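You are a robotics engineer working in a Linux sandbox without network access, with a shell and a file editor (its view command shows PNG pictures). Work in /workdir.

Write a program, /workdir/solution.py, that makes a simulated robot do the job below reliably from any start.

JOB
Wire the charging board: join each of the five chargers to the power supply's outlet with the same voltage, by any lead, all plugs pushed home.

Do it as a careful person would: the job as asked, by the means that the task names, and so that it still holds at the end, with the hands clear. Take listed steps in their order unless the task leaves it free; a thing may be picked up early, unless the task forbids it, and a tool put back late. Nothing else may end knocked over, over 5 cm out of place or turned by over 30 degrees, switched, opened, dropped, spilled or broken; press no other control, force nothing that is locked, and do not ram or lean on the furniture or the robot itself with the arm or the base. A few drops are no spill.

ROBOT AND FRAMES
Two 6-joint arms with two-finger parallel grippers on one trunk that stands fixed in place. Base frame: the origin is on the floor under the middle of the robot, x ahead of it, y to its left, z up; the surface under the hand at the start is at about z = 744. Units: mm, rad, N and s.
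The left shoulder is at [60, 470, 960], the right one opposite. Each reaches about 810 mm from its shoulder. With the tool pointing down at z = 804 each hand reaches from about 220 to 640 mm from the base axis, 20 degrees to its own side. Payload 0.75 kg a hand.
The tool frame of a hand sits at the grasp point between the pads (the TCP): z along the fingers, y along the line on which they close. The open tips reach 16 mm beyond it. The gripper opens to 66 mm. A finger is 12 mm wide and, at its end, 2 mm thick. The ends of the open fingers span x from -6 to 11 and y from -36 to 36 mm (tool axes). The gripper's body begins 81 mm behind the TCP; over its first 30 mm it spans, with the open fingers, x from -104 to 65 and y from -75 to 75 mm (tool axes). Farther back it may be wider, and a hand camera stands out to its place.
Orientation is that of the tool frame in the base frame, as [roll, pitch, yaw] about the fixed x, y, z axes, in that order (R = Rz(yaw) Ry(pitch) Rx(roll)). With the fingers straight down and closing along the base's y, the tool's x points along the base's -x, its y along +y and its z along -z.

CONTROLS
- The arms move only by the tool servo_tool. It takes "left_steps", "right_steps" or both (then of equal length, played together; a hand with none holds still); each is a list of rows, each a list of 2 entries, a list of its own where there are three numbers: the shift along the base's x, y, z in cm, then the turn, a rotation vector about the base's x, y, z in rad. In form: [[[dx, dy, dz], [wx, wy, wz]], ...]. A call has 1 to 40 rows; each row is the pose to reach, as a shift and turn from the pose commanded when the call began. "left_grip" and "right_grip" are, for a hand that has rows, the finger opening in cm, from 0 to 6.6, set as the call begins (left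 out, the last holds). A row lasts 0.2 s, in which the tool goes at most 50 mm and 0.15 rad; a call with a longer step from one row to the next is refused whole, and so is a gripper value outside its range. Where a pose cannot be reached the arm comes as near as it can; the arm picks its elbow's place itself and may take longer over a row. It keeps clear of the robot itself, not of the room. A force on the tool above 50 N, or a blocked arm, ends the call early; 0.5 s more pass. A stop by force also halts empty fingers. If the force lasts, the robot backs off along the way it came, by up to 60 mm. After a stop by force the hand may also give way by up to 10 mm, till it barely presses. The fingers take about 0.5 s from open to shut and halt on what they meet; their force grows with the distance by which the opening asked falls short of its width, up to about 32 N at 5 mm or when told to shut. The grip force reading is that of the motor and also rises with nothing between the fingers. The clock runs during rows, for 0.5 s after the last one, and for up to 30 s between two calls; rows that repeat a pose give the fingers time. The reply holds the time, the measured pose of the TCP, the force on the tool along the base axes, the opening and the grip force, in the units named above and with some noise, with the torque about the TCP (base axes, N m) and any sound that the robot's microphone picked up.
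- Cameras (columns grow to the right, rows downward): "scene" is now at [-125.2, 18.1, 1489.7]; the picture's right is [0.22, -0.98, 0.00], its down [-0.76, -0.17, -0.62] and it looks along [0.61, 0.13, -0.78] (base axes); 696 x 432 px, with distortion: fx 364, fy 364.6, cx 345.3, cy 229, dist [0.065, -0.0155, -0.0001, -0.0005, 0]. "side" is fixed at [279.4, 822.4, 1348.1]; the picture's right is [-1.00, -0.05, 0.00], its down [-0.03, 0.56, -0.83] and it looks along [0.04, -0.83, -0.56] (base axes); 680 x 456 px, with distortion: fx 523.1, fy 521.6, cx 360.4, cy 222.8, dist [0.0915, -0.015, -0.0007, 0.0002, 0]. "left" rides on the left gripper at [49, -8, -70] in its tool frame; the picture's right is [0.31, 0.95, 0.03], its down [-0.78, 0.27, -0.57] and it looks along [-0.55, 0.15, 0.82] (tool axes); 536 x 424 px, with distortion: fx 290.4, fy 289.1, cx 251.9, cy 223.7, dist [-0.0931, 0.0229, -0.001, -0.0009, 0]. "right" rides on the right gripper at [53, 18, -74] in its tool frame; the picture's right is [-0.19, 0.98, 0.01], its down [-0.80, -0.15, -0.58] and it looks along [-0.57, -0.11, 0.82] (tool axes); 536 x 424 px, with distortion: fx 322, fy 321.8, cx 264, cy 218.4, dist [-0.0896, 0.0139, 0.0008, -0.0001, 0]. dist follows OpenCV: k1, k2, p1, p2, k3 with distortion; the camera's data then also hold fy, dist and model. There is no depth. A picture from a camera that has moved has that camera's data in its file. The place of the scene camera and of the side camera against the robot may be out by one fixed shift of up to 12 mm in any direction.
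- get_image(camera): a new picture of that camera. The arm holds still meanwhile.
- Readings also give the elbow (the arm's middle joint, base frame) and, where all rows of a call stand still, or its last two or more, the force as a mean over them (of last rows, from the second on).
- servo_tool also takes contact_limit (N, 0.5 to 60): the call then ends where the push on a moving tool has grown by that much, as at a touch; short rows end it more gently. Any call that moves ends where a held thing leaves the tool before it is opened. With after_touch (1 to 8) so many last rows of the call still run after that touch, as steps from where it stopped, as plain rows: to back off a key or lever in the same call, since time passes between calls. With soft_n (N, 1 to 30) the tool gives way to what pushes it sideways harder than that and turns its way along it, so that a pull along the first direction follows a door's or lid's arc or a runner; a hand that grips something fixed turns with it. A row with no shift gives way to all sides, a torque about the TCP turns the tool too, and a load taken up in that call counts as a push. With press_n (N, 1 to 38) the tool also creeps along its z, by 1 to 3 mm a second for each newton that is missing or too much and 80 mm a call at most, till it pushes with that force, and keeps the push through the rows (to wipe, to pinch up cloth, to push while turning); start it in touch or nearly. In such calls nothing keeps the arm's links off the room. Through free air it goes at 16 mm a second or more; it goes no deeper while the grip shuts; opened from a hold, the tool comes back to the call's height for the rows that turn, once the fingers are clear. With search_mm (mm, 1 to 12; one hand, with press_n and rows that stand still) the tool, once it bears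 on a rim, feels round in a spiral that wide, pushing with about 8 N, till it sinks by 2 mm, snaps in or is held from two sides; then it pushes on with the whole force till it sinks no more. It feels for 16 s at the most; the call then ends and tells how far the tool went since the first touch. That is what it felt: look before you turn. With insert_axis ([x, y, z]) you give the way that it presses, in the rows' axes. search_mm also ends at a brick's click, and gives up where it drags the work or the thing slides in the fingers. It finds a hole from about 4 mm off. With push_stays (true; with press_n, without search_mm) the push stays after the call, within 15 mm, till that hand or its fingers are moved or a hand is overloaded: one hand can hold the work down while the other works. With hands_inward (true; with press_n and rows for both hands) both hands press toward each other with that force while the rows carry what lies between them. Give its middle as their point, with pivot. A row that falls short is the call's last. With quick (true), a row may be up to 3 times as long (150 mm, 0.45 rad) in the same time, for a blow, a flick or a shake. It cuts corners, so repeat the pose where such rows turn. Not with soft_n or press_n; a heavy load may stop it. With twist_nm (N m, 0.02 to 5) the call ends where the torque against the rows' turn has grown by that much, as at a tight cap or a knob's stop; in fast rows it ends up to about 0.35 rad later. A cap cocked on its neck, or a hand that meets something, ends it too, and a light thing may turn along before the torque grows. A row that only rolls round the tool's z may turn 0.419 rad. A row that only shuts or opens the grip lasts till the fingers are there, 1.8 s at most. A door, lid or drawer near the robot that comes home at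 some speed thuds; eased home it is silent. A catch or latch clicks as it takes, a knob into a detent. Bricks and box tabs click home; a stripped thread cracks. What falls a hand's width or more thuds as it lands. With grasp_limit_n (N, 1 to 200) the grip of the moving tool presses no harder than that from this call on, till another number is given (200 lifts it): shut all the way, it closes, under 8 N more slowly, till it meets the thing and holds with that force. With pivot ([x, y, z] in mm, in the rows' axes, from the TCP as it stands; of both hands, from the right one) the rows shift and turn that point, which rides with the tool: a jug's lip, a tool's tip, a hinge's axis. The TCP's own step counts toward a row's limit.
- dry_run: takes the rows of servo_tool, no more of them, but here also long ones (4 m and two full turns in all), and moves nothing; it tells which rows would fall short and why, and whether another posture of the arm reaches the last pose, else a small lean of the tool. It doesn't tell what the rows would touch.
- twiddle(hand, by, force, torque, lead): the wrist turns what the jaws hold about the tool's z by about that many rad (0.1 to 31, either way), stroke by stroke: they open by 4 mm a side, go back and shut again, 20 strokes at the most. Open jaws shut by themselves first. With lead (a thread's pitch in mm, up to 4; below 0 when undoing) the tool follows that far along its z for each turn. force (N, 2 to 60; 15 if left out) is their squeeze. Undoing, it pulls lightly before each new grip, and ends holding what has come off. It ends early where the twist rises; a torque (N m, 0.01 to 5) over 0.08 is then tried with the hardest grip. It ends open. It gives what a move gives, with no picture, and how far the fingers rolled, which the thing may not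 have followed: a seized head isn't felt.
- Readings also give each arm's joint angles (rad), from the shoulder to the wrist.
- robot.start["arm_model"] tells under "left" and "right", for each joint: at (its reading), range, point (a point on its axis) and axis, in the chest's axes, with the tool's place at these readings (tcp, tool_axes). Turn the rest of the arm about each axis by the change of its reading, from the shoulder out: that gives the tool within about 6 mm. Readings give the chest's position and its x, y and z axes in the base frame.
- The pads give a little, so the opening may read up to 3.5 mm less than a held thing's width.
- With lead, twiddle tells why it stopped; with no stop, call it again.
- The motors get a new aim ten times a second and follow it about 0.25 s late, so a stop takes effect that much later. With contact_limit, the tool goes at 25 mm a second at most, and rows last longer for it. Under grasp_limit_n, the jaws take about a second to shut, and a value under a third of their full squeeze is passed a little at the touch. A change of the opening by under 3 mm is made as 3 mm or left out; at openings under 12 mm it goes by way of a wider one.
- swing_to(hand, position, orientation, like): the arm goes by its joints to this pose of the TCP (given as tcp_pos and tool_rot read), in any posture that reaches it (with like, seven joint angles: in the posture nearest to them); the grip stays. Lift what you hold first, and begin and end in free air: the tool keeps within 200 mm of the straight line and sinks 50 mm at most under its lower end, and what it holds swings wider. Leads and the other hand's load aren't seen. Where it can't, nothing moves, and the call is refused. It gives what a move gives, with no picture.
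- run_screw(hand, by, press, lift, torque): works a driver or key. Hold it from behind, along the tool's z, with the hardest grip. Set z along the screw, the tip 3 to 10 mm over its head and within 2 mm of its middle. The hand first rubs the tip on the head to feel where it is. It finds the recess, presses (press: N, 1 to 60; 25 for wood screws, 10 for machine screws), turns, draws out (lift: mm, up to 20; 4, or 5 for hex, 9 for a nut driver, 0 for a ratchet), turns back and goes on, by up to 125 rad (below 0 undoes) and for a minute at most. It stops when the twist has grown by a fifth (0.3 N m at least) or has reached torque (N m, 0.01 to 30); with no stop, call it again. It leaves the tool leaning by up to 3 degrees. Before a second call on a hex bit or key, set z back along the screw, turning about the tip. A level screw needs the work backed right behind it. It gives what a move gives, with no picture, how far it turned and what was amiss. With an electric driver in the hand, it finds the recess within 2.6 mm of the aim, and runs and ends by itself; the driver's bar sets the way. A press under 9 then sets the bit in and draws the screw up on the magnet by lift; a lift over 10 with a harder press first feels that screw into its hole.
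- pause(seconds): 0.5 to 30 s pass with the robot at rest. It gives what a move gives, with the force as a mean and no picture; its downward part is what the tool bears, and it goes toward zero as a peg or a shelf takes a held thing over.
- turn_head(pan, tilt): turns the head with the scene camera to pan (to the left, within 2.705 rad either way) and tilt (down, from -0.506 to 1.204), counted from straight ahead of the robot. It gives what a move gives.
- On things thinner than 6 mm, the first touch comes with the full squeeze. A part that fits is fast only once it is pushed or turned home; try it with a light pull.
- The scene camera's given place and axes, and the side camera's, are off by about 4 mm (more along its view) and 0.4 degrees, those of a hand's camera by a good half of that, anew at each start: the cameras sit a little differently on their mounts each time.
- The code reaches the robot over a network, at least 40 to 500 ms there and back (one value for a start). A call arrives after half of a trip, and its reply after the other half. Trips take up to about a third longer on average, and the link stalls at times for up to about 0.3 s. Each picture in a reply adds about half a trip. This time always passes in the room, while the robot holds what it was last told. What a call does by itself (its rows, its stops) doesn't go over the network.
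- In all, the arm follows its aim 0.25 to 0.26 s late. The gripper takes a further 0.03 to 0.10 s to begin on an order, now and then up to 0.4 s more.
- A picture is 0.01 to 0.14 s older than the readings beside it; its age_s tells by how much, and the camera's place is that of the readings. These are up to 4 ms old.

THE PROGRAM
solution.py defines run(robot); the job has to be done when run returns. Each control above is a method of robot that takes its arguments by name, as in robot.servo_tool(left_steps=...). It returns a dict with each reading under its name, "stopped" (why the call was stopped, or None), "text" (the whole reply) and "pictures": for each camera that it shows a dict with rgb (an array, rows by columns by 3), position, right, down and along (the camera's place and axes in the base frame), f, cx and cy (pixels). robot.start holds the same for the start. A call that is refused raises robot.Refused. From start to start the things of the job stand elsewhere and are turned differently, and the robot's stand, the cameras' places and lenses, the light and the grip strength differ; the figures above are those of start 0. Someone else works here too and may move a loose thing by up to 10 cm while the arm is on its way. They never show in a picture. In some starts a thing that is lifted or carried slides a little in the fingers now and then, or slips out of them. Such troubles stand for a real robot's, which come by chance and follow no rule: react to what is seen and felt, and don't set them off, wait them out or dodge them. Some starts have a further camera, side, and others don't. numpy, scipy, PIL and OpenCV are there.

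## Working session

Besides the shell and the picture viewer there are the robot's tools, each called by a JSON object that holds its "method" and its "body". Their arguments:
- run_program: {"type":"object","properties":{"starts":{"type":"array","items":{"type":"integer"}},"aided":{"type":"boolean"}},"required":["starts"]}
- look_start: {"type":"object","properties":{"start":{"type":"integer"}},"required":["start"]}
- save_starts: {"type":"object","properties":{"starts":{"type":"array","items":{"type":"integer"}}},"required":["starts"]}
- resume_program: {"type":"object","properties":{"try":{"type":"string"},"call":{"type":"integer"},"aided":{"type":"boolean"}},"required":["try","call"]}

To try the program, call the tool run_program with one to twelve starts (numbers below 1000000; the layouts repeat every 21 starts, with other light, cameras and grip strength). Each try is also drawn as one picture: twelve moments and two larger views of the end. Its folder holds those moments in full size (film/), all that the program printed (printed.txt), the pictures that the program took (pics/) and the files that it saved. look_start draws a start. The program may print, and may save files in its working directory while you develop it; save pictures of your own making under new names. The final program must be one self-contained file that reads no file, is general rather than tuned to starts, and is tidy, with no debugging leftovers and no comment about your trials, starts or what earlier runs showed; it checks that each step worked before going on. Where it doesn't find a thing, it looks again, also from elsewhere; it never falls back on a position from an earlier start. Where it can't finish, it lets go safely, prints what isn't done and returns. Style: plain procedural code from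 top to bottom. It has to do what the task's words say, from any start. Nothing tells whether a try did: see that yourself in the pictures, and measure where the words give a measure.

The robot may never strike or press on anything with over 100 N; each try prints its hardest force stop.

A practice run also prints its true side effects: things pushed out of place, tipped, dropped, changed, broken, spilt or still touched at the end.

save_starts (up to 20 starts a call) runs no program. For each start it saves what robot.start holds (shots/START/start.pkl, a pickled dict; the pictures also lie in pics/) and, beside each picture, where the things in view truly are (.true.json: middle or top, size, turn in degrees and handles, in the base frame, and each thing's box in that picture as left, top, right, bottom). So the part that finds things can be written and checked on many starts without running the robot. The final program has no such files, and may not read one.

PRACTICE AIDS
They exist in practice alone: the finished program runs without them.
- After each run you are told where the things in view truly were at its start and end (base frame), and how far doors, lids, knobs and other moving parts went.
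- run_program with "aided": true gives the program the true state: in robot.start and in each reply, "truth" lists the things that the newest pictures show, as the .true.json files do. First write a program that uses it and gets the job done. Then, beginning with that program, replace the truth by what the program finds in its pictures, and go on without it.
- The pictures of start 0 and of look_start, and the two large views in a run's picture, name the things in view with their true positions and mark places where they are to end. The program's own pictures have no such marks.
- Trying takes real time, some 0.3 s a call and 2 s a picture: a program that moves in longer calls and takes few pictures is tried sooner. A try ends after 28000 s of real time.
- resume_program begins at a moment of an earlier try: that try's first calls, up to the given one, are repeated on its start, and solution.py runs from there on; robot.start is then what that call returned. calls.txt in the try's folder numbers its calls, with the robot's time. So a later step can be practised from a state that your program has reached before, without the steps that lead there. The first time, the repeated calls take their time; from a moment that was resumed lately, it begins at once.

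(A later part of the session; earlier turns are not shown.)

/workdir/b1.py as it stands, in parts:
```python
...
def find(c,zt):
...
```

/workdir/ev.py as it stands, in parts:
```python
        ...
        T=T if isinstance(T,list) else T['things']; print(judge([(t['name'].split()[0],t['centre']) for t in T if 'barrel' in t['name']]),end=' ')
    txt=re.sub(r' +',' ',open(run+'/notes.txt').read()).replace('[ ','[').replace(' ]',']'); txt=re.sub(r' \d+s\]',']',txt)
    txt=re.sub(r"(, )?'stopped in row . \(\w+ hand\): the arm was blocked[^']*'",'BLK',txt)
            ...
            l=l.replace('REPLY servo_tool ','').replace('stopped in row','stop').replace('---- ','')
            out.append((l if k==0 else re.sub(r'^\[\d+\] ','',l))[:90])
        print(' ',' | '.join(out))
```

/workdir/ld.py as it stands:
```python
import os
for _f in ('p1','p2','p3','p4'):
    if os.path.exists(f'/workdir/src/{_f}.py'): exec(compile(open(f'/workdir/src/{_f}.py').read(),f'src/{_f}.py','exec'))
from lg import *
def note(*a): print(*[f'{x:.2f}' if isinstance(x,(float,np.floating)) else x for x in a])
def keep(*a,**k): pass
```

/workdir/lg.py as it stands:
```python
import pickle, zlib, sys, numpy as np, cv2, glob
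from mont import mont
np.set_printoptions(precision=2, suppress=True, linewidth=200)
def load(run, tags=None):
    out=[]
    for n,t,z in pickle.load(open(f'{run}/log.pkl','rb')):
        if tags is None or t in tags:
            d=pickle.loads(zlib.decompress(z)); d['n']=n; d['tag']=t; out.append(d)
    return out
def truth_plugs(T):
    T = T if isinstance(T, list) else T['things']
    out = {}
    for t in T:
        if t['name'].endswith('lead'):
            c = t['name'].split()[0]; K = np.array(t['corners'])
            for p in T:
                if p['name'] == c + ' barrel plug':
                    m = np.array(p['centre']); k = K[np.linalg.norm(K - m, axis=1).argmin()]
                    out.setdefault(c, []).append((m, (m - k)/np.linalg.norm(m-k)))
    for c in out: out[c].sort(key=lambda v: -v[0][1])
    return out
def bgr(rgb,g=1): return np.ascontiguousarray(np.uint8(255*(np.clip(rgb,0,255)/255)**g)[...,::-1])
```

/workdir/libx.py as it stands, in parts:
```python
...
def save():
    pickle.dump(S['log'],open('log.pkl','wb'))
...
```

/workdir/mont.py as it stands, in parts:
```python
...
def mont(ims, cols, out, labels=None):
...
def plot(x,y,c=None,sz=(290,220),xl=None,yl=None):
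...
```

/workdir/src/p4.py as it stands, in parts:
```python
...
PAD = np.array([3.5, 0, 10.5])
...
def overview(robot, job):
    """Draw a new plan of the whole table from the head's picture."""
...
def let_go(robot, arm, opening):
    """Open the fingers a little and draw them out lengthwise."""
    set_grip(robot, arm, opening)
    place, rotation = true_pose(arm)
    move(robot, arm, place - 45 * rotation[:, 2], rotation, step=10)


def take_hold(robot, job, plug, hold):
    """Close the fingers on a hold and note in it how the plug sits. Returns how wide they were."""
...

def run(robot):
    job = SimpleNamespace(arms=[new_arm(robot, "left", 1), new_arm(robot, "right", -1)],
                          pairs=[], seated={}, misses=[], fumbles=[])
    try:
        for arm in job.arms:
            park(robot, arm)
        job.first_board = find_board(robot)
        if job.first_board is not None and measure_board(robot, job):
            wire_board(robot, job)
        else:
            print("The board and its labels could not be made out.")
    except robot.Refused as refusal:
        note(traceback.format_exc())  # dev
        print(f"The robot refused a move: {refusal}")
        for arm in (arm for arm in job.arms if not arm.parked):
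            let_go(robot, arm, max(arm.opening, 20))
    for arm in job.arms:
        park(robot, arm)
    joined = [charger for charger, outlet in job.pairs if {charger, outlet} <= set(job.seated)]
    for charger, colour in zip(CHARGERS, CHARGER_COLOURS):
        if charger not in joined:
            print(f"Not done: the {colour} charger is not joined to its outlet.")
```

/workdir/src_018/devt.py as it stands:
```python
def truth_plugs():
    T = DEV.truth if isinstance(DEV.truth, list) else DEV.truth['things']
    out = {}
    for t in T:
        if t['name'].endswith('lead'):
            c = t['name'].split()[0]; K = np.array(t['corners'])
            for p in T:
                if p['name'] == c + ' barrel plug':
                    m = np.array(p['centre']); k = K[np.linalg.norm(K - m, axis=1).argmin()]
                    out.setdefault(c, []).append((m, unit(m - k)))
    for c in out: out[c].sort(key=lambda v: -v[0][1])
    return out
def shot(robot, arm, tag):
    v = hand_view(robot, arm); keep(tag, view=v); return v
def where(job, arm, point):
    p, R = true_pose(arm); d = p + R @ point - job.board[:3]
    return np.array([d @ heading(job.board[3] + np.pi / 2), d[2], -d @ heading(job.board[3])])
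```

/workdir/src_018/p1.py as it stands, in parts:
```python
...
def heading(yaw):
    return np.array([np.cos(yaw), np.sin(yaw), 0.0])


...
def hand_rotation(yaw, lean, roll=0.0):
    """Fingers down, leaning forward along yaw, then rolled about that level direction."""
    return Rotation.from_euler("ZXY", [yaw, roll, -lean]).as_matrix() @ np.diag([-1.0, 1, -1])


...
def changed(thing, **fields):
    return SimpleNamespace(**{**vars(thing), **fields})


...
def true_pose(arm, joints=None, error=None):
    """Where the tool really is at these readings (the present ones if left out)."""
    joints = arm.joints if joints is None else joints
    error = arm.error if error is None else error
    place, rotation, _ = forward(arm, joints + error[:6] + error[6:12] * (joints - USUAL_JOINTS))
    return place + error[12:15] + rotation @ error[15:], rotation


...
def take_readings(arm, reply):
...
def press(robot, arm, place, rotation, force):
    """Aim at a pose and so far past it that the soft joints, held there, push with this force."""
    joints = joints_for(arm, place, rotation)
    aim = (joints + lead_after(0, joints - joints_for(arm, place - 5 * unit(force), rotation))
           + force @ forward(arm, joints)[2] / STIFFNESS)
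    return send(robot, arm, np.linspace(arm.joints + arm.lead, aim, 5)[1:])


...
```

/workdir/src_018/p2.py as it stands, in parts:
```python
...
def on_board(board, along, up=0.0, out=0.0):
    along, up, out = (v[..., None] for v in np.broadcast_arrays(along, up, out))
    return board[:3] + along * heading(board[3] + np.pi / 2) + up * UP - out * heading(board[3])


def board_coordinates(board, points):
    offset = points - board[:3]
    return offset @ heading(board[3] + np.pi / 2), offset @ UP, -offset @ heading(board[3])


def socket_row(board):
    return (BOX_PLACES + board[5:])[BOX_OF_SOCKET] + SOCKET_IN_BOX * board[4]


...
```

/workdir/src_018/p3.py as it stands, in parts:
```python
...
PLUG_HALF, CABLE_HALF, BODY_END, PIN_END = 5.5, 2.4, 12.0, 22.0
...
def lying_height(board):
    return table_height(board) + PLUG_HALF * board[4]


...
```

{"method": "run_program", "body": {"starts": [64,69,70,72,78,79,80,81], "aided": true}}

```text
start 64: the program ran to its end; ended at 1091 s after 567 calls; force stops 0; side effects: none; picture: runs/019_start64/film.png
truly, at the start (base frame, mm): black lead middle [296.0, -136.0, 743.0]; black barrel plug middle [258.0, 77.0, 747.0], turned -126.0 degrees; black barrel plug middle [276.0, -352.0, 747.0], turned -117.0 degrees; red lead middle [389.0, -151.0, 744.0]; red barrel plug middle [338.0, 58.0, 747.0], turned 179.0 degrees; red barrel plug middle [364.0, -342.0, 747.0], turned -146.0 degrees; white lead middle [415.0, -207.0, 745.0]; white barrel plug middle [374.0, -23.0, 747.0], turned 143.0 degrees; white barrel plug middle [403.0, -417.0, 747.0], turned -46.0 degrees; blue lead middle [428.0, -94.0, 743.0]; blue barrel plug middle [413.0, 126.0, 747.0], turned 169.0 degrees; blue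 barrel plug middle [443.0, -314.0, 747.0], turned 23.0 degrees; yellow lead middle [498.0, -222.0, 743.0]; yellow barrel plug middle [457.0, -8.0, 747.0], turned -111.0 degrees; yellow barrel plug middle [485.0, -439.0, 747.0], turned 27.0 degrees; insert box middle [316.0, -454.0, 762.0], turned -45.0 degrees
truly, at the end (base frame, mm): black lead middle [426.0, -281.0, 757.0]; black barrel plug middle [520.0, -153.0, 776.0], turned -157.0 degrees; black barrel plug middle [526.0, -413.0, 776.0], turned 91.0 degrees; red lead middle [418.0, -156.0, 756.0]; red barrel plug middle [517.0, -34.0, 776.0], turned -93.0 degrees; red barrel plug middle [522.0, -263.0, 776.0], turned 80.0 degrees; white lead middle [426.0, -209.0, 759.0]; white barrel plug middle [518.0, -74.0, 776.0], turned -161.0 degrees; white barrel plug middle [524.0, -338.0, 776.0], turned 91.0 degrees; blue lead middle [418.0, 3.0, 758.0]; blue barrel plug middle [513.0, 136.0, 776.0], turned -143.0 degrees; blue barrel plug middle [519.0, -113.0, 776.0], turned 91.0 degrees; yellow lead middle [418.0, -78.0, 755.0]; yellow barrel plug middle [515.0, 46.0, 776.0], turned -89.0 degrees; yellow barrel plug middle [521.0, -193.0, 776.0], turned 164.0 degrees; insert box middle [315.0, -540.0, 762.0], turned -97.0 degrees

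start 69: the program ran to its end; ended at 1288 s after 697 calls; force stops 0; side effects: none; picture: runs/019_start69/film.png
truly, at the start (base frame, mm): black lead middle [256.0, -85.0, 739.0]; black barrel plug middle [336.0, 107.0, 742.0], turned 118.0 degrees; black barrel plug middle [225.0, -300.0, 742.0], turned -31.0 degrees; red lead middle [405.0, -106.0, 740.0]; red barrel plug middle [360.0, 90.0, 743.0], turned 158.0 degrees; red barrel plug middle [421.0, -320.0, 742.0], turned 161.0 degrees; white lead middle [350.0, -226.0, 739.0]; white barrel plug middle [345.0, -11.0, 742.0], turned 153.0 degrees; white barrel plug middle [296.0, -421.0, 742.0], turned -79.0 degrees; blue lead middle [394.0, -243.0, 739.0]; blue barrel plug middle [370.0, -26.0, 742.0], turned -123.0 degrees; blue barrel plug middle [416.0, -461.0, 742.0], turned 52.0 degrees; yellow lead middle [407.0, -163.0, 740.0]; yellow barrel plug middle [461.0, 46.0, 742.0], turned 162.0 degrees; yellow barrel plug middle [375.0, -379.0, 742.0], turned -77.0 degrees; insert box middle [331.0, -538.0, 758.0], turned -105.0 degrees
truly, at the end (base frame, mm): black lead middle [369.0, -218.0, 752.0]; black barrel plug middle [481.0, -101.0, 770.0], turned -121.0 degrees; black barrel plug middle [458.0, -324.0, 771.0], turned 85.0 degrees; red lead middle [398.0, -156.0, 753.0]; red barrel plug middle [490.0, -16.0, 771.0], turned 87.0 degrees; red barrel plug middle [466.0, -250.0, 771.0], turned 87.0 degrees; white lead middle [384.0, -314.0, 763.0]; white barrel plug middle [443.0, -473.0, 771.0], turned 84.0 degrees; white barrel plug middle [470.0, -212.0, 771.0], turned -44.0 degrees; blue lead middle [375.0, -247.0, 751.0]; blue barrel plug middle [478.0, -138.0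, 771.0], turned 55.0 degrees; blue barrel plug middle [451.0, -399.0, 771.0], turned 84.0 degrees; yellow lead middle [390.0, -43.0, 750.0]; yellow barrel plug middle [499.0, 74.0, 771.0], turned -130.0 degrees; yellow barrel plug middle [474.0, -174.0, 770.0], turned 173.0 degrees; insert box middle [331.0, -538.0, 758.0], turned -105.0 degrees

start 70: the program ran to its end; ended at 929 s after 549 calls; force stops 0; side effects: none; picture: runs/019_start70/film.png
truly, at the start (base frame, mm): black lead middle [331.0, 81.0, 750.0]; black barrel plug middle [289.0, 295.0, 753.0], turned 146.0 degrees; black barrel plug middle [325.0, -136.0, 753.0], turned -64.0 degrees; red lead middle [412.0, 92.0, 749.0]; red barrel plug middle [414.0, 313.0, 753.0], turned -137.0 degrees; red barrel plug middle [410.0, -128.0, 753.0], turned 69.0 degrees; white lead middle [371.0, -20.0, 749.0]; white barrel plug middle [380.0, 199.0, 753.0], turned 134.0 degrees; white barrel plug middle [363.0, -241.0, 753.0], turned -53.0 degrees; blue lead middle [441.0, -35.0, 749.0]; blue barrel plug middle [425.0, 183.0, 753.0], turned 156.0 degrees; blue barrel plug middle [413.0, -245.0, 753.0], turned -42.0 degrees; yellow lead middle [467.0, 37.0, 750.0]; yellow barrel plug middle [441.0, 253.0, 753.0], turned 143.0 degrees; yellow barrel plug middle [482.0, -177.0, 753.0], turned -51.0 degrees; lock cylinder middle [363.0, 495.0, 769.0], turned -87.0 degrees
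truly, at the end (base frame, mm): black lead middle [432.0, -130.0, 766.0]; black barrel plug middle [521.0, 9.0, 782.0], turned 96.0 degrees; black barrel plug middle [535.0, -252.0, 783.0], turned -4.0 degrees; red lead middle [413.0, 167.0, 764.0]; red barrel plug middle [505.0, 297.0, 782.0], turned -179.0 degrees; red barrel plug middle [519.0, 48.0, 783.0], turned 94.0 degrees; white lead middle [419.0, 4.0, 763.0]; white barrel plug middle [515.0, 127.0, 782.0], turned 177.0 degrees; white barrel plug middle [527.0, -102.0, 783.0], turned 71.0 degrees; blue lead middle [431.0, -47.0, 761.0]; blue barrel plug middle [517.0, 88.0, 782.0], turned -140.0 degrees; blue barrel plug middle [532.0, -177.0, 782.0], turned -168.0 degrees; yellow lead middle [418.0, 75.0, 761.0]; yellow barrel plug middle [510.0, 208.0, 782.0], turned 124.0 degrees; yellow barrel plug middle [524.0, -31.0, 782.0], turned -90.0 degrees; left case latch middle [554.0, -599.0, 959.0], turned to 85.0 degrees (shut 0.0, open 85.0)
truly, parts that move: left case latch turns from 0 (shut) to 85 (open) degrees: 85 at the start, 85 to 85 on the way, 85 at the end

start 72: the program ran to its end; ended at 805 s after 484 calls; force stops 0; side effects: none; picture: runs/019_start72/film.png
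truly, at the start (base frame, mm): black lead middle [266.0, -203.0, 748.0]; black barrel plug middle [256.0, 14.0, 752.0], turned 133.0 degrees; black barrel plug middle [252.0, -418.0, 752.0], turned -110.0 degrees; red lead middle [328.0, -37.0, 748.0]; red barrel plug middle [372.0, 154.0, 752.0], turned 103.0 degrees; red barrel plug middle [309.0, -238.0, 752.0], turned -86.0 degrees; white lead middle [407.0, -146.0, 750.0]; white barrel plug middle [357.0, 42.0, 752.0], turned 146.0 degrees; white barrel plug middle [331.0, -337.0, 752.0], turned -85.0 degrees; blue lead middle [420.0, -110.0, 748.0]; blue barrel plug middle [430.0, 110.0, 752.0], turned -131.0 degrees; blue barrel plug middle [399.0, -329.0, 752.0], turned 67.0 degrees; yellow lead middle [441.0, -251.0, 748.0]; yellow barrel plug middle [458.0, -39.0, 752.0], turned 125.0 degrees; yellow barrel plug middle [390.0, -454.0, 752.0], turned -72.0 degrees; insert box middle [350.0, -479.0, 767.0], turned -91.0 degrees
truly, at the end (base frame, mm): black lead middle [383.0, -295.0, 763.0]; black barrel plug middle [491.0, -176.0, 781.0], turned 150.0 degrees; black barrel plug middle [468.0, -434.0, 782.0], turned 84.0 degrees; red lead middle [406.0, -82.0, 766.0]; red barrel plug middle [509.0, 24.0, 781.0], turned 90.0 degrees; red barrel plug middle [487.0, -215.0, 782.0], turned 13.0 degrees; white lead middle [404.0, -202.0, 763.0]; white barrel plug middle [498.0, -96.0, 782.0], turned 17.0 degrees; white barrel plug middle [475.0, -360.0, 782.0], turned 76.0 degrees; blue lead middle [416.0, -9.0, 762.0]; blue barrel plug middle [518.0, 113.0, 781.0], turned 172.0 degrees; blue barrel plug middle [495.0, -136.0, 782.0], turned 112.0 degrees; yellow lead middle [391.0, -178.0, 762.0];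 yellow barrel plug middle [502.0, -56.0, 782.0], turned 117.0 degrees; yellow barrel plug middle [481.0, -285.0, 782.0], turned 146.0 degrees; insert box middle [350.0, -479.0, 767.0], turned -91.0 degrees

start 78: the program ran to its end; ended at 1339 s after 630 calls; force stops 0; side effects: none; picture: runs/019_start78/film.png
truly, at the start (base frame, mm): black lead middle [268.0, 30.0, 748.0]; black barrel plug middle [266.0, 230.0, 751.0], turned 117.0 degrees; black barrel plug middle [304.0, -149.0, 752.0], turned -145.0 degrees; red lead middle [392.0, 94.0, 748.0]; red barrel plug middle [368.0, 297.0, 751.0], turned 54.0 degrees; red barrel plug middle [363.0, -108.0, 751.0], turned -33.0 degrees; white lead middle [364.0, 13.0, 749.0]; white barrel plug middle [339.0, 210.0, 751.0], turned 143.0 degrees; white barrel plug middle [336.0, -201.0, 751.0], turned -165.0 degrees; blue lead middle [481.0, 32.0, 748.0]; blue barrel plug middle [470.0, 241.0, 751.0], turned 120.0 degrees; blue barrel plug middle [455.0, -172.0, 751.0], turned -116.0 degrees; yellow lead middle [433.0, -83.0, 748.0]; yellow barrel plug middle [424.0, 115.0, 751.0], turned 158.0 degrees; yellow barrel plug middle [458.0, -278.0, 751.0], turned -122.0 degrees; insert box middle [284.0, -335.0, 767.0], turned -67.0 degrees
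truly, at the end (base frame, mm): black lead middle [404.0, -70.0, 766.0]; black barrel plug middle [502.0, 66.0, 781.0], turned 175.0 degrees; black barrel plug middle [495.0, -198.0, 781.0], turned -12.0 degrees; red lead middle [405.0, 60.0, 762.0]; red barrel plug middle [504.0, 187.0, 781.0], turned 125.0 degrees; red barrel plug middle [499.0, -52.0, 781.0], turned 62.0 degrees; white lead middle [401.0, -145.0, 762.0]; white barrel plug middle [494.0, -273.0, 781.0], turned 83.0 degrees; white barrel plug middle [500.0, -13.0, 780.0], turned -95.0 degrees; blue lead middle [406.0, 155.0, 761.0]; blue barrel plug middle [507.0, 277.0, 781.0], turned -157.0 degrees; blue barrel plug middle [501.0, 27.0, 781.0], turned 91.0 degrees; yellow lead middle [398.0, -12.0, 759.0]; yellow barrel plug middle [503.0, 106.0, 781.0], turned 139.0 degrees; yellow barrel plug middle [496.0, -124.0, 781.0], turned -158.0 degrees; left case latch middle [517.0, -665.0, 957.0], turned to 85.0 degrees (shut 0.0, open 85.0)
truly, parts that move: left case latch turns from 0 (shut) to 85 (open) degrees: 85 at the start, 85 to 85 on the way, 85 at the end

start 79: the program ran to its end; ended at 1810 s after 969 calls; force stops 0; side effects: none; picture: runs/019_start79/film.png
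truly, at the start (base frame, mm): black lead middle [296.0, -134.0, 735.0]; black barrel plug middle [329.0, 73.0, 738.0], turned 120.0 degrees; black barrel plug middle [301.0, -352.0, 738.0], turned -150.0 degrees; red lead middle [390.0, 37.0, 735.0]; red barrel plug middle [364.0, 231.0, 738.0], turned 105.0 degrees; red barrel plug middle [390.0, -179.0, 738.0], turned -56.0 degrees; white lead middle [369.0, -85.0, 737.0]; white barrel plug middle [345.0, 119.0, 739.0], turned 134.0 degrees; white barrel plug middle [357.0, -303.0, 738.0], turned -78.0 degrees; blue lead middle [454.0, -84.0, 737.0]; blue barrel plug middle [479.0, 127.0, 738.0], turned 150.0 degrees; blue barrel plug middle [474.0, -296.0, 738.0], turned 135.0 degrees; yellow lead middle [476.0, -32.0, 735.0]; yellow barrel plug middle [488.0, 164.0, 738.0], turned 98.0 degrees; yellow barrel plug middle [467.0, -245.0, 738.0], turned 42.0 degrees; insert box middle [394.0, -380.0, 754.0], turned -78.0 degrees
truly, at the end (base frame, mm): black lead middle [411.0, -202.0, 749.0]; black barrel plug middle [512.0, -72.0, 767.0], turned -174.0 degrees; black barrel plug middle [498.0, -333.0, 768.0], turned 84.0 degrees; red lead middle [412.0, -64.0, 750.0]; red barrel plug middle [519.0, 42.0, 767.0], turned 90.0 degrees; red barrel plug middle [506.0, -184.0, 767.0], turned 167.0 degrees; white lead middle [414.0, -119.0, 750.0]; white barrel plug middle [517.0, 4.0, 767.0], turned -94.0 degrees; white barrel plug middle [501.0, -258.0, 768.0], turned 89.0 degrees; blue lead middle [451.0, 2.0, 745.0]; blue barrel plug middle [523.0, 126.0, 767.0], turned -128.0 degrees; blue barrel plug middle [511.0, -110.0, 768.0], turned 87.0 degrees; yellow lead middle [436.0, 77.0, 749.0]; yellow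 barrel plug middle [528.0, 216.0, 767.0], turned 145.0 degrees; yellow barrel plug middle [514.0, -35.0, 768.0], turned -92.0 degrees; left case latch middle [545.0, -667.0, 976.0], turned to 85.0 degrees (shut 0.0, open 85.0)
truly, parts that move: left case latch turns from 0 (shut) to 85 (open) degrees: 85 at the start, 85 to 85 on the way, 85 at the end

start 80: the program ran to its end; ended at 988 s after 504 calls; force stops 0; side effects: none; picture: runs/019_start80/film.png
truly, at the start (base frame, mm): black lead middle [351.0, 16.0, 748.0]; black barrel plug middle [353.0, 236.0, 749.0], turned 41.0 degrees; black barrel plug middle [344.0, -204.0, 750.0], turned -93.0 degrees; red lead middle [339.0, -58.0, 751.0]; red barrel plug middle [305.0, 151.0, 749.0], turned 122.0 degrees; red barrel plug middle [329.0, -273.0, 749.0], turned -147.0 degrees; white lead middle [469.0, 5.0, 748.0]; white barrel plug middle [488.0, 195.0, 751.0], turned 144.0 degrees; white barrel plug middle [432.0, -208.0, 750.0], turned 173.0 degrees; blue lead middle [420.0, -28.0, 746.0]; blue barrel plug middle [403.0, 186.0, 749.0], turned -143.0 degrees; blue barrel plug middle [376.0, -241.0, 749.0], turned 38.0 degrees; yellow lead middle [479.0, -62.0, 748.0]; yellow barrel plug middle [477.0, 157.0, 755.0], turned -7.0 degrees; yellow barrel plug middle [460.0, -281.0, 749.0], turned -2.0 degrees; insert box middle [399.0, -391.0, 764.0], turned -64.0 degrees
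truly, at the end (base frame, mm): black lead middle [410.0, -144.0, 763.0]; black barrel plug middle [517.0, -21.0, 779.0], turned 88.0 degrees; black barrel plug middle [495.0, -285.0, 779.0], turned -21.0 degrees; red lead middle [402.0, -218.0, 764.0]; red barrel plug middle [510.0, -101.0, 779.0], turned -117.0 degrees; red barrel plug middle [489.0, -360.0, 779.0], turned 83.0 degrees; white lead middle [448.0, 51.0, 760.0]; white barrel plug middle [535.0, 188.0, 779.0], turned 129.0 degrees; white barrel plug middle [514.0, -62.0, 779.0], turned -93.0 degrees; blue lead middle [409.0, -84.0, 760.0]; blue barrel plug middle [520.0, 18.0, 779.0], turned 88.0 degrees; blue barrel plug middle [501.0, -210.0, 779.0], turned 104.0 degrees; yellow lead middle [428.0, -11.0, 757.0]; yellow barrel plug middle [528.0, 99.0, 779.0], turned 61.0 degrees; yellow barrel plug middle [507.0, -140.0, 779.0], turned -104.0 degrees; left case latch middle [539.0, -676.0, 982.0], turned to 85.0 degrees (shut 0.0, open 85.0)
truly, parts that move: left case latch turns from 0 (shut) to 85 (open) degrees: 85 at the start, 85 to 85 on the way, 85 at the end

start 81: the program ran to its end; ended at 1060 s after 501 calls; force stops 0; side effects: none; picture: runs/019_start81/film.png
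truly, at the start (base frame, mm): black lead middle [320.0, 112.0, 744.0]; black barrel plug middle [286.0, 319.0, 747.0], turned 172.0 degrees; black barrel plug middle [290.0, -75.0, 747.0], turned -156.0 degrees; red lead middle [338.0, 150.0, 745.0]; red barrel plug middle [373.0, 353.0, 747.0], turned 151.0 degrees; red barrel plug middle [352.0, -56.0, 747.0], turned -110.0 degrees; white lead middle [402.0, 145.0, 745.0]; white barrel plug middle [418.0, 363.0, 747.0], turned 36.0 degrees; white barrel plug middle [397.0, -72.0, 747.0], turned -45.0 degrees; blue lead middle [393.0, 31.0, 744.0]; blue barrel plug middle [378.0, 246.0, 747.0], turned 158.0 degrees; blue barrel plug middle [426.0, -185.0, 747.0], turned -11.0 degrees; yellow lead middle [435.0, 111.0, 744.0]; yellow barrel plug middle [478.0, 319.0, 747.0], turned 142.0 degrees; yellow barrel plug middle [460.0, -103.0, 747.0], turned -2.0 degrees; insert box middle [377.0, -321.0, 763.0], turned -109.0 degrees
truly, at the end (base frame, mm): black lead middle [447.0, -93.0, 759.0]; black barrel plug middle [532.0, 42.0, 775.0], turned 99.0 degrees; black barrel plug middle [551.0, -221.0, 776.0], turned -8.0 degrees; red lead middle [434.0, 28.0, 755.0]; red barrel plug middle [523.0, 153.0, 775.0], turned 170.0 degrees; red barrel plug middle [540.0, -71.0, 775.0], turned -87.0 degrees; white lead middle [425.0, 115.0, 757.0]; white barrel plug middle [517.0, 238.0, 775.0], turned -81.0 degrees; white barrel plug middle [535.0, 4.0, 775.0], turned -86.0 degrees; blue lead middle [441.0, -21.0, 758.0]; blue barrel plug middle [526.0, 116.0, 775.0], turned -154.0 degrees; blue barrel plug middle [545.0, -145.0, 775.0], turned -86.0 degrees; yellow lead middle [422.0, 197.0, 756.0]; yellow barrel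 plug middle [510.0, 328.0, 775.0], turned -87.0 degrees; yellow barrel plug middle [529.0, 79.0, 775.0], turned -139.0 degrees; lock cylinder middle [365.0, 523.0, 765.0], turned -86.0 degrees
```

```bash
cd /workdir && sed -i "s/            out.append((l if/            l=re.sub(r'closed (\\\\S+) \\\\[.*?\\\\] hover (\\\\S+) lateral',r'cl \\\\1 h \\\\2 lat',l).replace('score ','s').replace('PLUG ','').replace('roll 0.00','').replace('roll -0.00','').replace('m 0.00','')\n            out.append((l if/" ev.py; python3 ev.py runs/019_start* | cut -c1-330
```

```text
== runs/019_start64 pairs True out 0.4 z-range 0 OK steps 14 gaps [2.5, 1.5, 0.5, 1.5, 0.5, 1.0, 0.5, 1.0, 0.5, 1.5] forces  20 20 24 24 24 24 24 24 20 24
  [192] blue to 4 [-122 101] yaw -1.22 s0.74 | hold r behind 1 room [12. 0.]   | cl 12.60 h 1.61 lat -0.21
  [213] sweep
  [230] blue to 4 [-117 104] yaw -1.40 s1.24 | hold r behind 70 room [12. 5.5]   | cl 2.80 h 1.79 lat 2.48 | lay at [-50 69] 0
  [365] red to 7 [-241 159] yaw -1.57 s1.17 | hold r behind 1 room [12. 1.5]   | cl 10.90 h 1.71 lat -0.51 | lay at [-214 115] 0
  [462] black to 9 [-329 270] yaw -1.40 s1.02 | hold r behind 6 room [1.5 12.]  m -0.09 | cl 10.90 h 1.12 lat -3.20 | lay at [-260 235] 0
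  [528] seat 0 blue 0.98 [0.03 -1.86 1.97] [-1. 2.5 0.] 0.92 | cl 11.20 h 28.82 lat -0.47 | push 32 [1.04 -0.62 -9.79] 10.90 [-34.1 7.4 4.6]
== runs/019_start69 pairs True out 0.4 z-range 1 OK steps 20 gaps [1.0, 1.0, 2.0, 0.5, 0.0, 0.0, 0.0, 0.5, 1.0, 1.0] forces  16 20 20 20 20 20 20 24 20 20
  [189] yellow to 4 [-107 94] yaw -1.75 s1.11 | hold r direct behind -1.50 room [7.5 4.5]   | cl 10.10 h 3.00 lat -0.87 | front [0.11 -0.03 3.59] 10.10 [-5.7 -4.4 1.8] | push 16 [-0.59 -1.23 0.22] 10.10 [-21.2 -3.2 6.3] | FAILED | front [-0.2 2.43 3.65] 10.10 [-5.9 -3.1 2.5] | ['heard: snap'] | push 20 [-0.56 3.5 -8.43] 10.10 [-
  [239] white to 5 [312 27] yaw -0.17 s0.26 | fit -0.02 moved [18.98 -1.58 -1.1] dyaw 0.10 pitch 0.00
  [324] black to 7 [34 117] yaw 0.17 s0.44 | fit 0.27 moved [1.95 -0.87 1.04] dyaw -0.23 pitch -0.01
  [334] sweep
  [351] black to 7 [-152 251] yaw -1.05 s0.91 | hold r behind 1 room [12. 12.] roll 0.15 flip m -0.68 | cl 11.20 h 1.64 lat 0.37 | lay at [-140 205] 0
  [377] sweep
  [394] black to 7 [-204 247] yaw -1.40 s0.93 | hold r behind 1 room [12. 12.] roll -0.45 m -0.80 | cl 12.90 h 3.84 lat 0.23
  [414] black to 7 [-351 102] yaw -0.17 s0.24 | fit 0.02 moved [-0.06 -6.73 1.56] dyaw 0.20 pitch 0.05
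  [424] sweep
  [441] black to 7 [-206 249] yaw -1.40 s0.94 | hold r behind 30 room [12. 12.] roll -0.45 m -0.80 | cl 3.10 h 0.68 lat -1.35 | lay at [-185 204] 0
  [467] black to 7 [-213 217] yaw -1.22 s1.00 | hold r direct behind 1 room [12. 12.] roll -0.30 m -0.51 | cl 12.20 h 2.39 lat 0.48
  [487] sweep
  [504] black to 7 [-217 217] yaw -1.22 s1.02 | hold r behind 30 room [12. 12.] roll -0.30 m -0.57 | cl 3.10 h 0.31 lat -1.38 | lay at [-200 175] 0
  [599] white to 9 [-20 69] yaw 2.27 s0.34 | fit 0.14 moved [53.26 -18.93 1.94] dyaw -2.36 pitch -0.00
  [609] white to 9 [147 140] yaw 1.22 s0.24 | hold r behind 86 room [11. 8.5]  m -0.16 | cl 2.80 h 0.13 lat 2.40 | lay at [129 100] 0
== runs/019_start70 pairs True out 0.7 z-range 1 OK steps 13 gaps [2.0, 0.5, 1.0, 0.5, 0.5, 1.0, 1.0, 1.0, 1.0, 1.5] forces  12 20 12 12 12 16 12 36 12 24
  [116] blue to 2 [141 95] yaw 1.40 s0.91 | hold l behind 62 room [12. 10.5]  m -0.15 | cl 2.90 h 1.25 lat 0.69 | lay at [174 174] 0
  [207] red to 4 [-106 135] yaw -1.22 s1.21 | hold l behind 1 room [10. 0.]  m -0.10 | cl 10.90 h 5.28 lat -0.85 | lay at [-65 100] 0
  [269] black to 5 [259 227] yaw 1.75 s0.72 | hold l direct behind 1 room [12. 12.]  m -0.23 | cl 10.70 h 1.79 lat -2.02 | front [-0.77 0.94 2.91] 10.70 [-6.8 6.8 1.1] | push 24 [1.19 1.02 -3.17] 10.70 [-21.9 1.5 2.2] | [BLK] | push 28 [-0.09 1.18 -3.16] 10.70 [3. -4.2 -1.] | [BLK] | push 32 [-0.14 0.63 -3.4] 10.70 [4.2 -5.3 -0.
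== runs/019_start72 pairs True out 0.6 z-range 1 OK steps 10 gaps [1.0, 0.5, 0.0, 1.0, 1.0, 1.5, 0.5, 0.5, 1.0, 1.5] forces  20 16 20 20 20 24 28 16 20 20
  [119] yellow to 2 [97 56] yaw 1.22 s1.14 | hold r direct behind 1 room [12. 12.] roll -0.30 m -0.50 | cl 11.10 h 4.47 lat 1.38 | front [0.52 0.85 2.82] 10.80 [-4.9 -5.2 1.4] | push 16 [0.66 -0.14 -0.25] 10.80 [-18.7 -4.8 1.9] | FAILED | front [1.58 4.19 0.74] 10.80 [1.3 1.3 -4.3] | push 16 [1.84 6.14 0.] 10.80 [-16.2 -1.3 1.5]
  [362] white to 8 [-226 160] yaw -2.62 s0.78 | hold r direct behind 1 room [12. 12.] roll -0.30 m -0.51 | cl 11.10 h 3.76 lat 0.75 | front [0.3 0.24 2.8] 10.80 [-6.3 -1.9 2.] | push 16 [-0.26 0.81 -1.18] 10.80 [-24.9 -3. 7.] | FAILED | front [0.37 2.24 3.23] 10.80 [-6.9 -1.9 1.4] | push 16 [0.99 2.4 -1.01] 10.80 [-22.7 -1.2 4.8
== runs/019_start78 pairs True out 1.4 z-range 1 BAD steps 16 gaps [2.5, 1.5, 0.5, 1.5, 0.5, 1.0, 0.5, 1.0, 1.0, -1.0] forces  16 16 16 24 20 12 20 20 24 20
  [48] blue to 0 [210 51] yaw 1.92 s0.99 | hold l direct behind 1 room [12. 12.] roll -0.30 m -1.10 | cl 10.80 h 3.58 lat 0.55 | front [0.08 1.26 2.67] 10.80 [6.8 -3.2 -3.4] | push 16 [0.51 2.27 -1.13] 10.80 [-22.8 5.5 6.8] | FAILED | front [0.52 2.52 2.95] 10.80 [-6.2 2.9 1.7] | push 16 [0.15 3.77 -1.38] 10.80 [-24.1 5. 6.4] | 
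  [402] white to 9 [-434 28] yaw -0.35 s0.60 | fit 0.12 moved [-1.56 7.47 0.94] dyaw 0.47 pitch 0.01
  [412] white to 9 [226 189] yaw 1.22 s0.30 | hold l behind 1 room [12. 12.]   | cl 10.80 h 1.85 lat -2.26 | lay at [99 205] 0
  [441] white to 9 [100 202] yaw 0.87 s0.24 | fit 0.31 moved [-3.11 2.4 0.1] dyaw 0.07 pitch -0.00
  [451] sweep
  [468] white to 9 [-21 181] yaw 1.75 s0.56 | fit 0.00 moved [9.28 -3.6 -0.74] dyaw -0.04 pitch 0.01
  [478] sweep
  [495] white to 9 [-66 178] yaw -1.57 s0.45 | fit 0.05 moved [40.11 -9.21 0.6] dyaw 1.46 pitch -0.02
  [505] sweep
  [522] white to 9 [11 165] yaw 1.22 s0.45 | fit 0.00 moved [2.65 2.15 -3.13] dyaw 0.31 pitch -0.00
  [532] sweep
  [587] seat 0 blue 1.00 [0. 0. 0.64] [1. 2.5 0.] 0.92 | cl 10.80 h 28.50 lat -0.11 | push 32 [-1.16 -1.21 -9.] 10.80 [-37.7 5.5 6.3]
== runs/019_start79 pairs True out 0.8 z-range 1 OK steps 26 gaps [2.0, 1.0, 0.0, 1.0, 1.0, 1.5, 0.5, 1.5, 2.0, 1.0] forces  24 20 24 24 28 24 28 24 20 24
  [50] yellow to 0 [192 54] yaw 2.44 s1.04 | hold l behind 1 room [12. 12.]  flip m -0.43 | cl 10.50 h 1.48 lat -3.41 | lay at [220 99] -0.50
  [148] red to 2 [252 181] yaw 2.44 s1.19 | hold l direct behind 1 room [12. 12.] roll 0.30 m -0.72 | cl 10.90 h 4.64 lat 1.57 | lay at [265 234] -0.50
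  [252] yellow to 4 [-59 92] yaw -1.40 s0.99 | hold r behind 1 room [12. 1.]  flip m -0.31 | cl 10.50 h 4.87 lat 2.12 | lay at [-80 114] 0
  [281] yellow to 4 [-82 111] yaw -1.57 s0.98 | hold r behind -1.50 room [12. 1.5]  m -0.22 | cl 10.50 h 4.49 lat -2.11 | lay at [-65 130] 0.50
  [310] yellow to 4 [-69 126] yaw -1.22 s1.00 | hold l behind 54 room [12. 7.5]   | cl 2.30 h 1.97 lat 1.25 | lay at [-64 69] 0.50
  [337] yellow to 4 [-74 72] yaw -0.70 s0.95 | hold r direct behind 1 room [12. 12.]  m -0.12 | cl 13.30 h 1.15 lat -0.25
  [357] sweep
  [374] yellow to 4 [-70 78] yaw -0.70 s1.21 | hold r behind 30 room [4. 5.5]  m -0.11 | cl 2.30 h 1.29 lat -1.96 | lay at [-50 69] 0
  [401] sweep
  [418] yellow to 4 [-52 71] yaw -0.70 s1.04 | hold r direct behind 1 room [12. 12.]  m -0.22 | cl 14.40 h 1.40 lat -1.34
  [441] yellow to 4 [107 161] yaw -1.57 s0.35 | fit 0.35 moved [2.56 -10.55 -1.48] dyaw 0.06 pitch 0.01 | hold l behind 30 room [12. 11.]   | cl 2.70 h 1.67 lat 1.64 | lay at [-65 145] 0 | BACK
  [470] yellow to 4 [-45 125] yaw -0.70 s1.05 | hold r direct behind 1 room [2.5 12.]  m -0.15 | cl 13.30 h 4.91 lat -2.72
  [492] sweep
  [509] yellow to 4 [-40 124] yaw -0.70 s1.04 | hold r behind -1.50 room [5. 12.]  m -0.04 | cl 10.50 h 1.38 lat -0.55 | lay at [-50 69] 0
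  [536] sweep
  [553] yellow to 4 [56 147] yaw -1.57 s0.57 | fit 0.10 moved [-1.33 -14.75 4.67] dyaw 0.51 pitch -0.20
  [564] sweep
  [581] yellow to 4 [-50 67] yaw -0.70 s1.08 | hold r behind 1 room [12. 12.]  m -0.15 | cl 10.50 h 1.17 lat 0.38 | lay at [-50 144] 0
  [607] sweep
  [624] yellow to 4 [207 76] yaw 0.17 s0.59 | fit 0.15 moved [17.66 25.28 11.57] dyaw -2.49 pitch -0.28
  [635] sweep
  [727] blue to 6 [-145 94] yaw -2.44 s1.14 | hold r direct behind -1.50 room [12. 12.] roll 0.30 m -0.95 | cl 12.50 h 4.04 lat 2.64
  [754] sweep
  [771] blue to 6 [-143 96] yaw -2.44 s1.13 | hold r direct behind 6 room [12. 12.] roll 0.30 m -0.82 | cl 10.10 h 4.57 lat 0.50 | lay at [-110 115] -0.50
== runs/019_start80 pairs True out 0.5 z-range 0 OK steps 11 gaps [1.5, 0.5, 2.0, 1.5, 1.0, 1.5, 0.5, 0.5, 1.0, 1.5] forces  24 24 20 24 20 20 24 24 24 24
  [50] white to 0 [249 57] yaw -2.44 s0.85 | hold l direct behind 1 room [12. 12.]   | cl 10.80 h 2.31 lat 1.20 | front [-0.16 -0.53 3.14] 10.80 [-8.3 4.6 1.6] | push 16 [-0.19 -0.53 -1.32] 10.80 [-16.8 4.2 3.4] | FAILED | front [-0.41 0.33 3.48] 10.80 [7. -5.4 -6.2] | push 16 [-0.07 0.26 -0.5] 10.80 [-22.9 7.2 1.6] | FAILED | f
== runs/019_start81 pairs True out 0.5 z-range 1 OK steps 12 gaps [1.5, 2.5, -0.5, 1.0, 0.0, 1.0, 1.0, 0.5, 1.0, 0.5] forces  20 20 20 20 28 20 24 24 20 24
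  [266] white to 6 [-165 156] yaw -1.22 s0.94 | hold r behind 1 room [12. 1.]  m -0.11 | cl 10.00 h 3.94 lat -2.55 | lay at [-154 130] 0.50
  [327] red to 7 [-233 249] yaw -1.92 s1.01 | hold r direct behind 1 room [2.5 12.] roll -0.15 m -0.42 | cl 9.60 h 10.38 lat -1.30 | lay at [-215 204] 0
  [465] seat 1 white 0.99 [0.05 -0.75 1.1] [-0.5 2.5 0.] 0.77 | cl 10.00 h 26.57 lat -0.54 | push 32 [-0.19 -0.29 -10.05] 10.00 [-34.4 4.7 6.4]
```

```bash
cd /workdir && python3 - <<'E'
from ld import *
import base64
run='runs/019_start78'
for d in load(run):
    if d['truth'] and d['tag'] in('front','scene','check','down'):
        T=d['truth']; T=T if isinstance(T,list) else T['things']
        for t in T:
            if t['name']=='yellow barrel plug' and t['centre'][1]<-100 and t['centre'][0]>470: print(d['n'],d['tag'],t['centre'],t['yaw'],t['tilt'],end=' | ')
job=load(run,['cal'])[0]['job']; job.labels=None
blob=base64.b64encode(zlib.compress(pickle.dumps(job))).decode()
open('src/x2.py','w').write(f'''
def run(robot):
    job = pickle.loads(zlib.decompress(base64.b64decode("{blob}")))
    for arm in job.arms:
        take_readings(arm, robot.start); arm.lead = np.zeros(6); arm.parked = True
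    job.seated = dict.fromkeys(range(10), 'x')
    overview(robot, job)
    board = job.board; arm = job.arms[1]; socket = 7
    along = socket_row(board)[socket]; inward = heading(board[3])
    plug = SimpleNamespace(place=on_board(board, along, 0, BODY_END * board[4] + 1), yaw=board[3], pitch=0.0)
    hold = changed(plug, place=plug.place - 2 * inward, half=PLUG_HALF * board[4], room=np.full(2, 12), grip=SimpleNamespace(arm=arm, rotation=hand_rotation(board[3], 0.4, 0)))
    def state(tag, r=None):
        robot.get_image(camera='right')
        print(tag, [m for m, _ in truth_plugs().get('yellow', []) if m[1] < -100], where(job, arm, PAD)[2].round(1), r and [l for l in r['text'].split('\\n') if 'heard' in l])
    take_hold(robot, job, plug, hold); state('held')
    pose = true_pose(arm)
    for F in (8, 16, 26, 1, -3, -6, 20, -9, 20, -12, 20, -15, 20, 26, 1):
        r = press(robot, arm, *pose, F * inward); state(F, r)
    let_go(robot, arm, 18); state('free')
''')
E
tail -2 runs/019_start78/calls.txt; ./mk.sh src/p1.py src/p2.py src/p3.py src/p4.py src/x2.py src/devt.py src/dev.py
```

```text
353 front [486.0, -124.0, 781.0] -144.0 91 | 364 scene [496.0, -124.0, 781.0] -91.0 90 | 380 down [496.0, -124.0, 781.0] -91.0 90 | 390 front [496.0, -124.0, 781.0] -101.0 90 | 402 scene [496.0, -124.0, 781.0] -122.0 90 | 412 scene [496.0, -124.0, 781.0] -122.0 90 | 429 down [496.0, -124.0, 781.0] -122.0 90 | 441 scene [496.0, -124.0, 781.0] -143.0 90 | 451 scene [496.0, -124.0, 781.0] -143.0 90 | 478 scene [496.0, -124.0, 781.0] -143.0 90 | 505 scene [496.0, -124.0, 781.0] -143.0 90 | 532 scene [496.0, -124.0, 781.0] -143.0 90 | 564 down [496.0, -124.0, 781.0] -143.0 90 | 575 front [496.0, -124.0, 781.0] -155.0 91 | 587 check [496.0, -124.0, 781.0] -157.0 91 | 597 down [496.0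, -124.0, 781.0] -157.0 91 | 608 check [496.0, -124.0, 781.0] -158.0 91 | 610 check [496.0, -124.0, 781.0] -158.0 91 | 612 check [496.0, -124.0, 781.0] -158.0 91 | 614 check [496.0, -124.0, 781.0] -158.0 91 | 618 check [496.0, -124.0, 781.0] -158.0 91 | 621 check [496.0, -124.0, 781.0] -158.0 91 | 623 check [496.0, -124.0, 781.0] -158.0 91 | 625 check [496.0, -124.0, 781.0] -158.0 91 | 627 check [496.0, -124.0, 781.0] -158.0 91 | 630 scene [496.0, -124.0, 781.0] -158.0 91 | 629 1338.2 s servo_tool
630 1338.6 s get_image
```

{"method": "resume_program", "body": {"try": "019_start78", "call": 630, "aided": true}}

```text
start 78: the program ran to its end; ended at 1393 s after 41 calls; force stops 0; side effects: none; picture: runs/020_start78/film.png
truly, at the start (base frame, mm): black lead middle [268.0, 30.0, 748.0]; black barrel plug middle [266.0, 230.0, 751.0], turned 117.0 degrees; black barrel plug middle [304.0, -149.0, 752.0], turned -145.0 degrees; red lead middle [392.0, 94.0, 748.0]; red barrel plug middle [368.0, 297.0, 751.0], turned 54.0 degrees; red barrel plug middle [363.0, -108.0, 751.0], turned -33.0 degrees; white lead middle [364.0, 13.0, 749.0]; white barrel plug middle [339.0, 210.0, 751.0], turned 143.0 degrees; white barrel plug middle [336.0, -201.0, 751.0], turned -165.0 degrees; blue lead middle [481.0, 32.0, 748.0]; blue barrel plug middle [470.0, 241.0, 751.0], turned 120.0 degrees; blue barrel plug middle [455.0, -172.0, 751.0], turned -116.0 degrees; yellow lead middle [433.0, -83.0, 748.0]; yellow barrel plug middle [424.0, 115.0, 751.0], turned 158.0 degrees; yellow barrel plug middle [458.0, -278.0, 751.0], turned -122.0 degrees; insert box middle [284.0, -335.0, 767.0], turned -67.0 degrees
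truly, at the end (base frame, mm): black lead middle [404.0, -70.0, 765.0]; black barrel plug middle [502.0, 66.0, 781.0], turned 175.0 degrees; black barrel plug middle [495.0, -198.0, 781.0], turned -16.0 degrees; red lead middle [405.0, 61.0, 762.0]; red barrel plug middle [504.0, 187.0, 781.0], turned 126.0 degrees; red barrel plug middle [499.0, -52.0, 781.0], turned 67.0 degrees; white lead middle [401.0, -145.0, 762.0]; white barrel plug middle [494.0, -273.0, 781.0], turned 110.0 degrees; white barrel plug middle [500.0, -13.0, 780.0], turned -95.0 degrees; blue lead middle [406.0, 155.0, 761.0]; blue barrel plug middle [507.0, 277.0, 781.0], turned -157.0 degrees; blue barrel plug middle [501.0, 27.0, 781.0], turned 91.0 degrees; yellow lead middle [398.0, -11.0, 759.0]; yellow barrel plug middle [503.0, 106.0, 781.0], turned 146.0 degrees; yellow barrel plug middle [497.0, -123.0, 781.0], turned -140.0 degrees; insert box middle [380.0, -350.0, 767.0], turned -88.0 degrees
truly, parts that move: left case latch turns from 0 (shut) to 85 (open) degrees: 85 at the start, 85 to 85 on the way, 85 at the end
held [array([ 496., -123.,  781.])] 14.7 None
8 [array([ 496., -123.,  781.])] 14.7 []
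16 [array([ 497., -123.,  781.])] 13.8 []
26 [array([ 497., -123.,  781.])] 13.4 []
1 [array([ 497., -123.,  781.])] 13.3 []
-3 [array([ 497., -123.,  781.])] 13.2 []
-6 [array([ 497., -123.,  781.])] 13.3 []
20 [array([ 497., -123.,  781.])] 13.3 []
-9 [array([ 496., -123.,  781.])] 14.5 []
20 [array([ 497., -123.,  781.])] 13.2 []
-12 [array([ 495., -123.,  781.])] 15.7 []
20 [array([ 497., -123.,  781.])] 13.3 []
-15 [array([ 495., -123.,  781.])] 15.8 []
20 [array([ 497., -123.,  781.])] 13.2 []
26 [array([ 497., -123.,  781.])] 13.2 []
1 [array([ 497., -123.,  781.])] 13.1 []
free [array([ 497., -123.,  781.])] 29.5 None
```

```bash
cd /workdir && cat > j8.py <<'E'
from ld import *
from mont import plot
import re
rows=[]
for run in sorted(glob.glob('runs/01[569]_*'))+sys.argv[1:]:
    L=load(run,['cal','front','scene','down']); job=L[0]['job']; b=job.board
    T=L[-1]['truth']; T=T if isinstance(T,list) else T['things']
    X=np.array(sorted([t['centre'] for t in T if 'barrel' in t['name']],key=lambda c:-c[1]))
    if len(X)!=10: continue
    X[:,2]=X[:,2].mean()
    txt=open(run+'/notes.txt').read()
    cl=[(int(n),float(o),float(h),float(l)) for n,o,h,l in re.findall(r'\[(\d+) \d+s\] closed (\S+) .* hover (\S+) lateral (\S+)',txt)]
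    last=None
    for d in L:
        if d['tag']=='down': dn=d
        if d['tag']!='front': continue
        h=d['hold']; arm=h.grip.arm; p,R=true_pose(arm); tip=p+R@h.tip
        a,u,o=board_coordinates(b,tip); k=abs(socket_row(b)-a).argmin()
        P=truth_plugs(d['truth']).get(h.lead,[])
        if not P: continue
        m,ax=min(P,key=lambda v:np.linalg.norm(v[0]-tip))
        t=m+23*ax-X[k]; c=[c for c in cl if c[0]<d['n']][-1]
        if c==last: continue
        last=c
        seg=txt.split(f"[{d['n']-1} ")[-1]; fail=seg.find('FAILED')>=0 and seg.find('FAILED')<seg.find('SEATED')
        m0=min(truth_plugs(dn['truth'])[h.lead],key=lambda v:np.linalg.norm(v[0]-h.place))[0]
        rows.append((t@heading(b[3]+np.pi/2)-(a-socket_row(b)[k]),t[2]-u,c[2],np.arcsin(h.grip.rotation[2,1]),ax[2],h.pitch,h.place[2]-lying_height(b),k,arm.side,fail,u,m0[2]-X[0,2]-(lying_height(b)-b[2]),np.arcsin(R[2,1])))
        if fail: print(run[5:],d['n'],np.array(rows[-1],float))
A=np.array(rows,float); print(len(A),A[:,:2].mean(0),A[:,:2].std(0))
names=['hover','griproll','true pitch','fit pitch','fit z','socket']
mont([plot(A[:,2+i],A[:,1],A[:,9]) for i in range(6)]+[plot(A[:,0],A[:,1]+A[:,10],A[:,9]),plot(A[:,11],A[:,6],A[:,9])],4,'v/m.png',names+['lat/up true','truez/fitz'])
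np.save('A.npy',A)
E
python3 j8.py
```

```text
Traceback (most recent call last):
  File "/workdir/j8.py", line 17, in <module>
    h=d['hold']; arm=h.grip.arm; p,R=true_pose(arm); tip=p+R@h.tip
                                                             ^^^^^
AttributeError: 'types.SimpleNamespace' object has no attribute 'tip'
```

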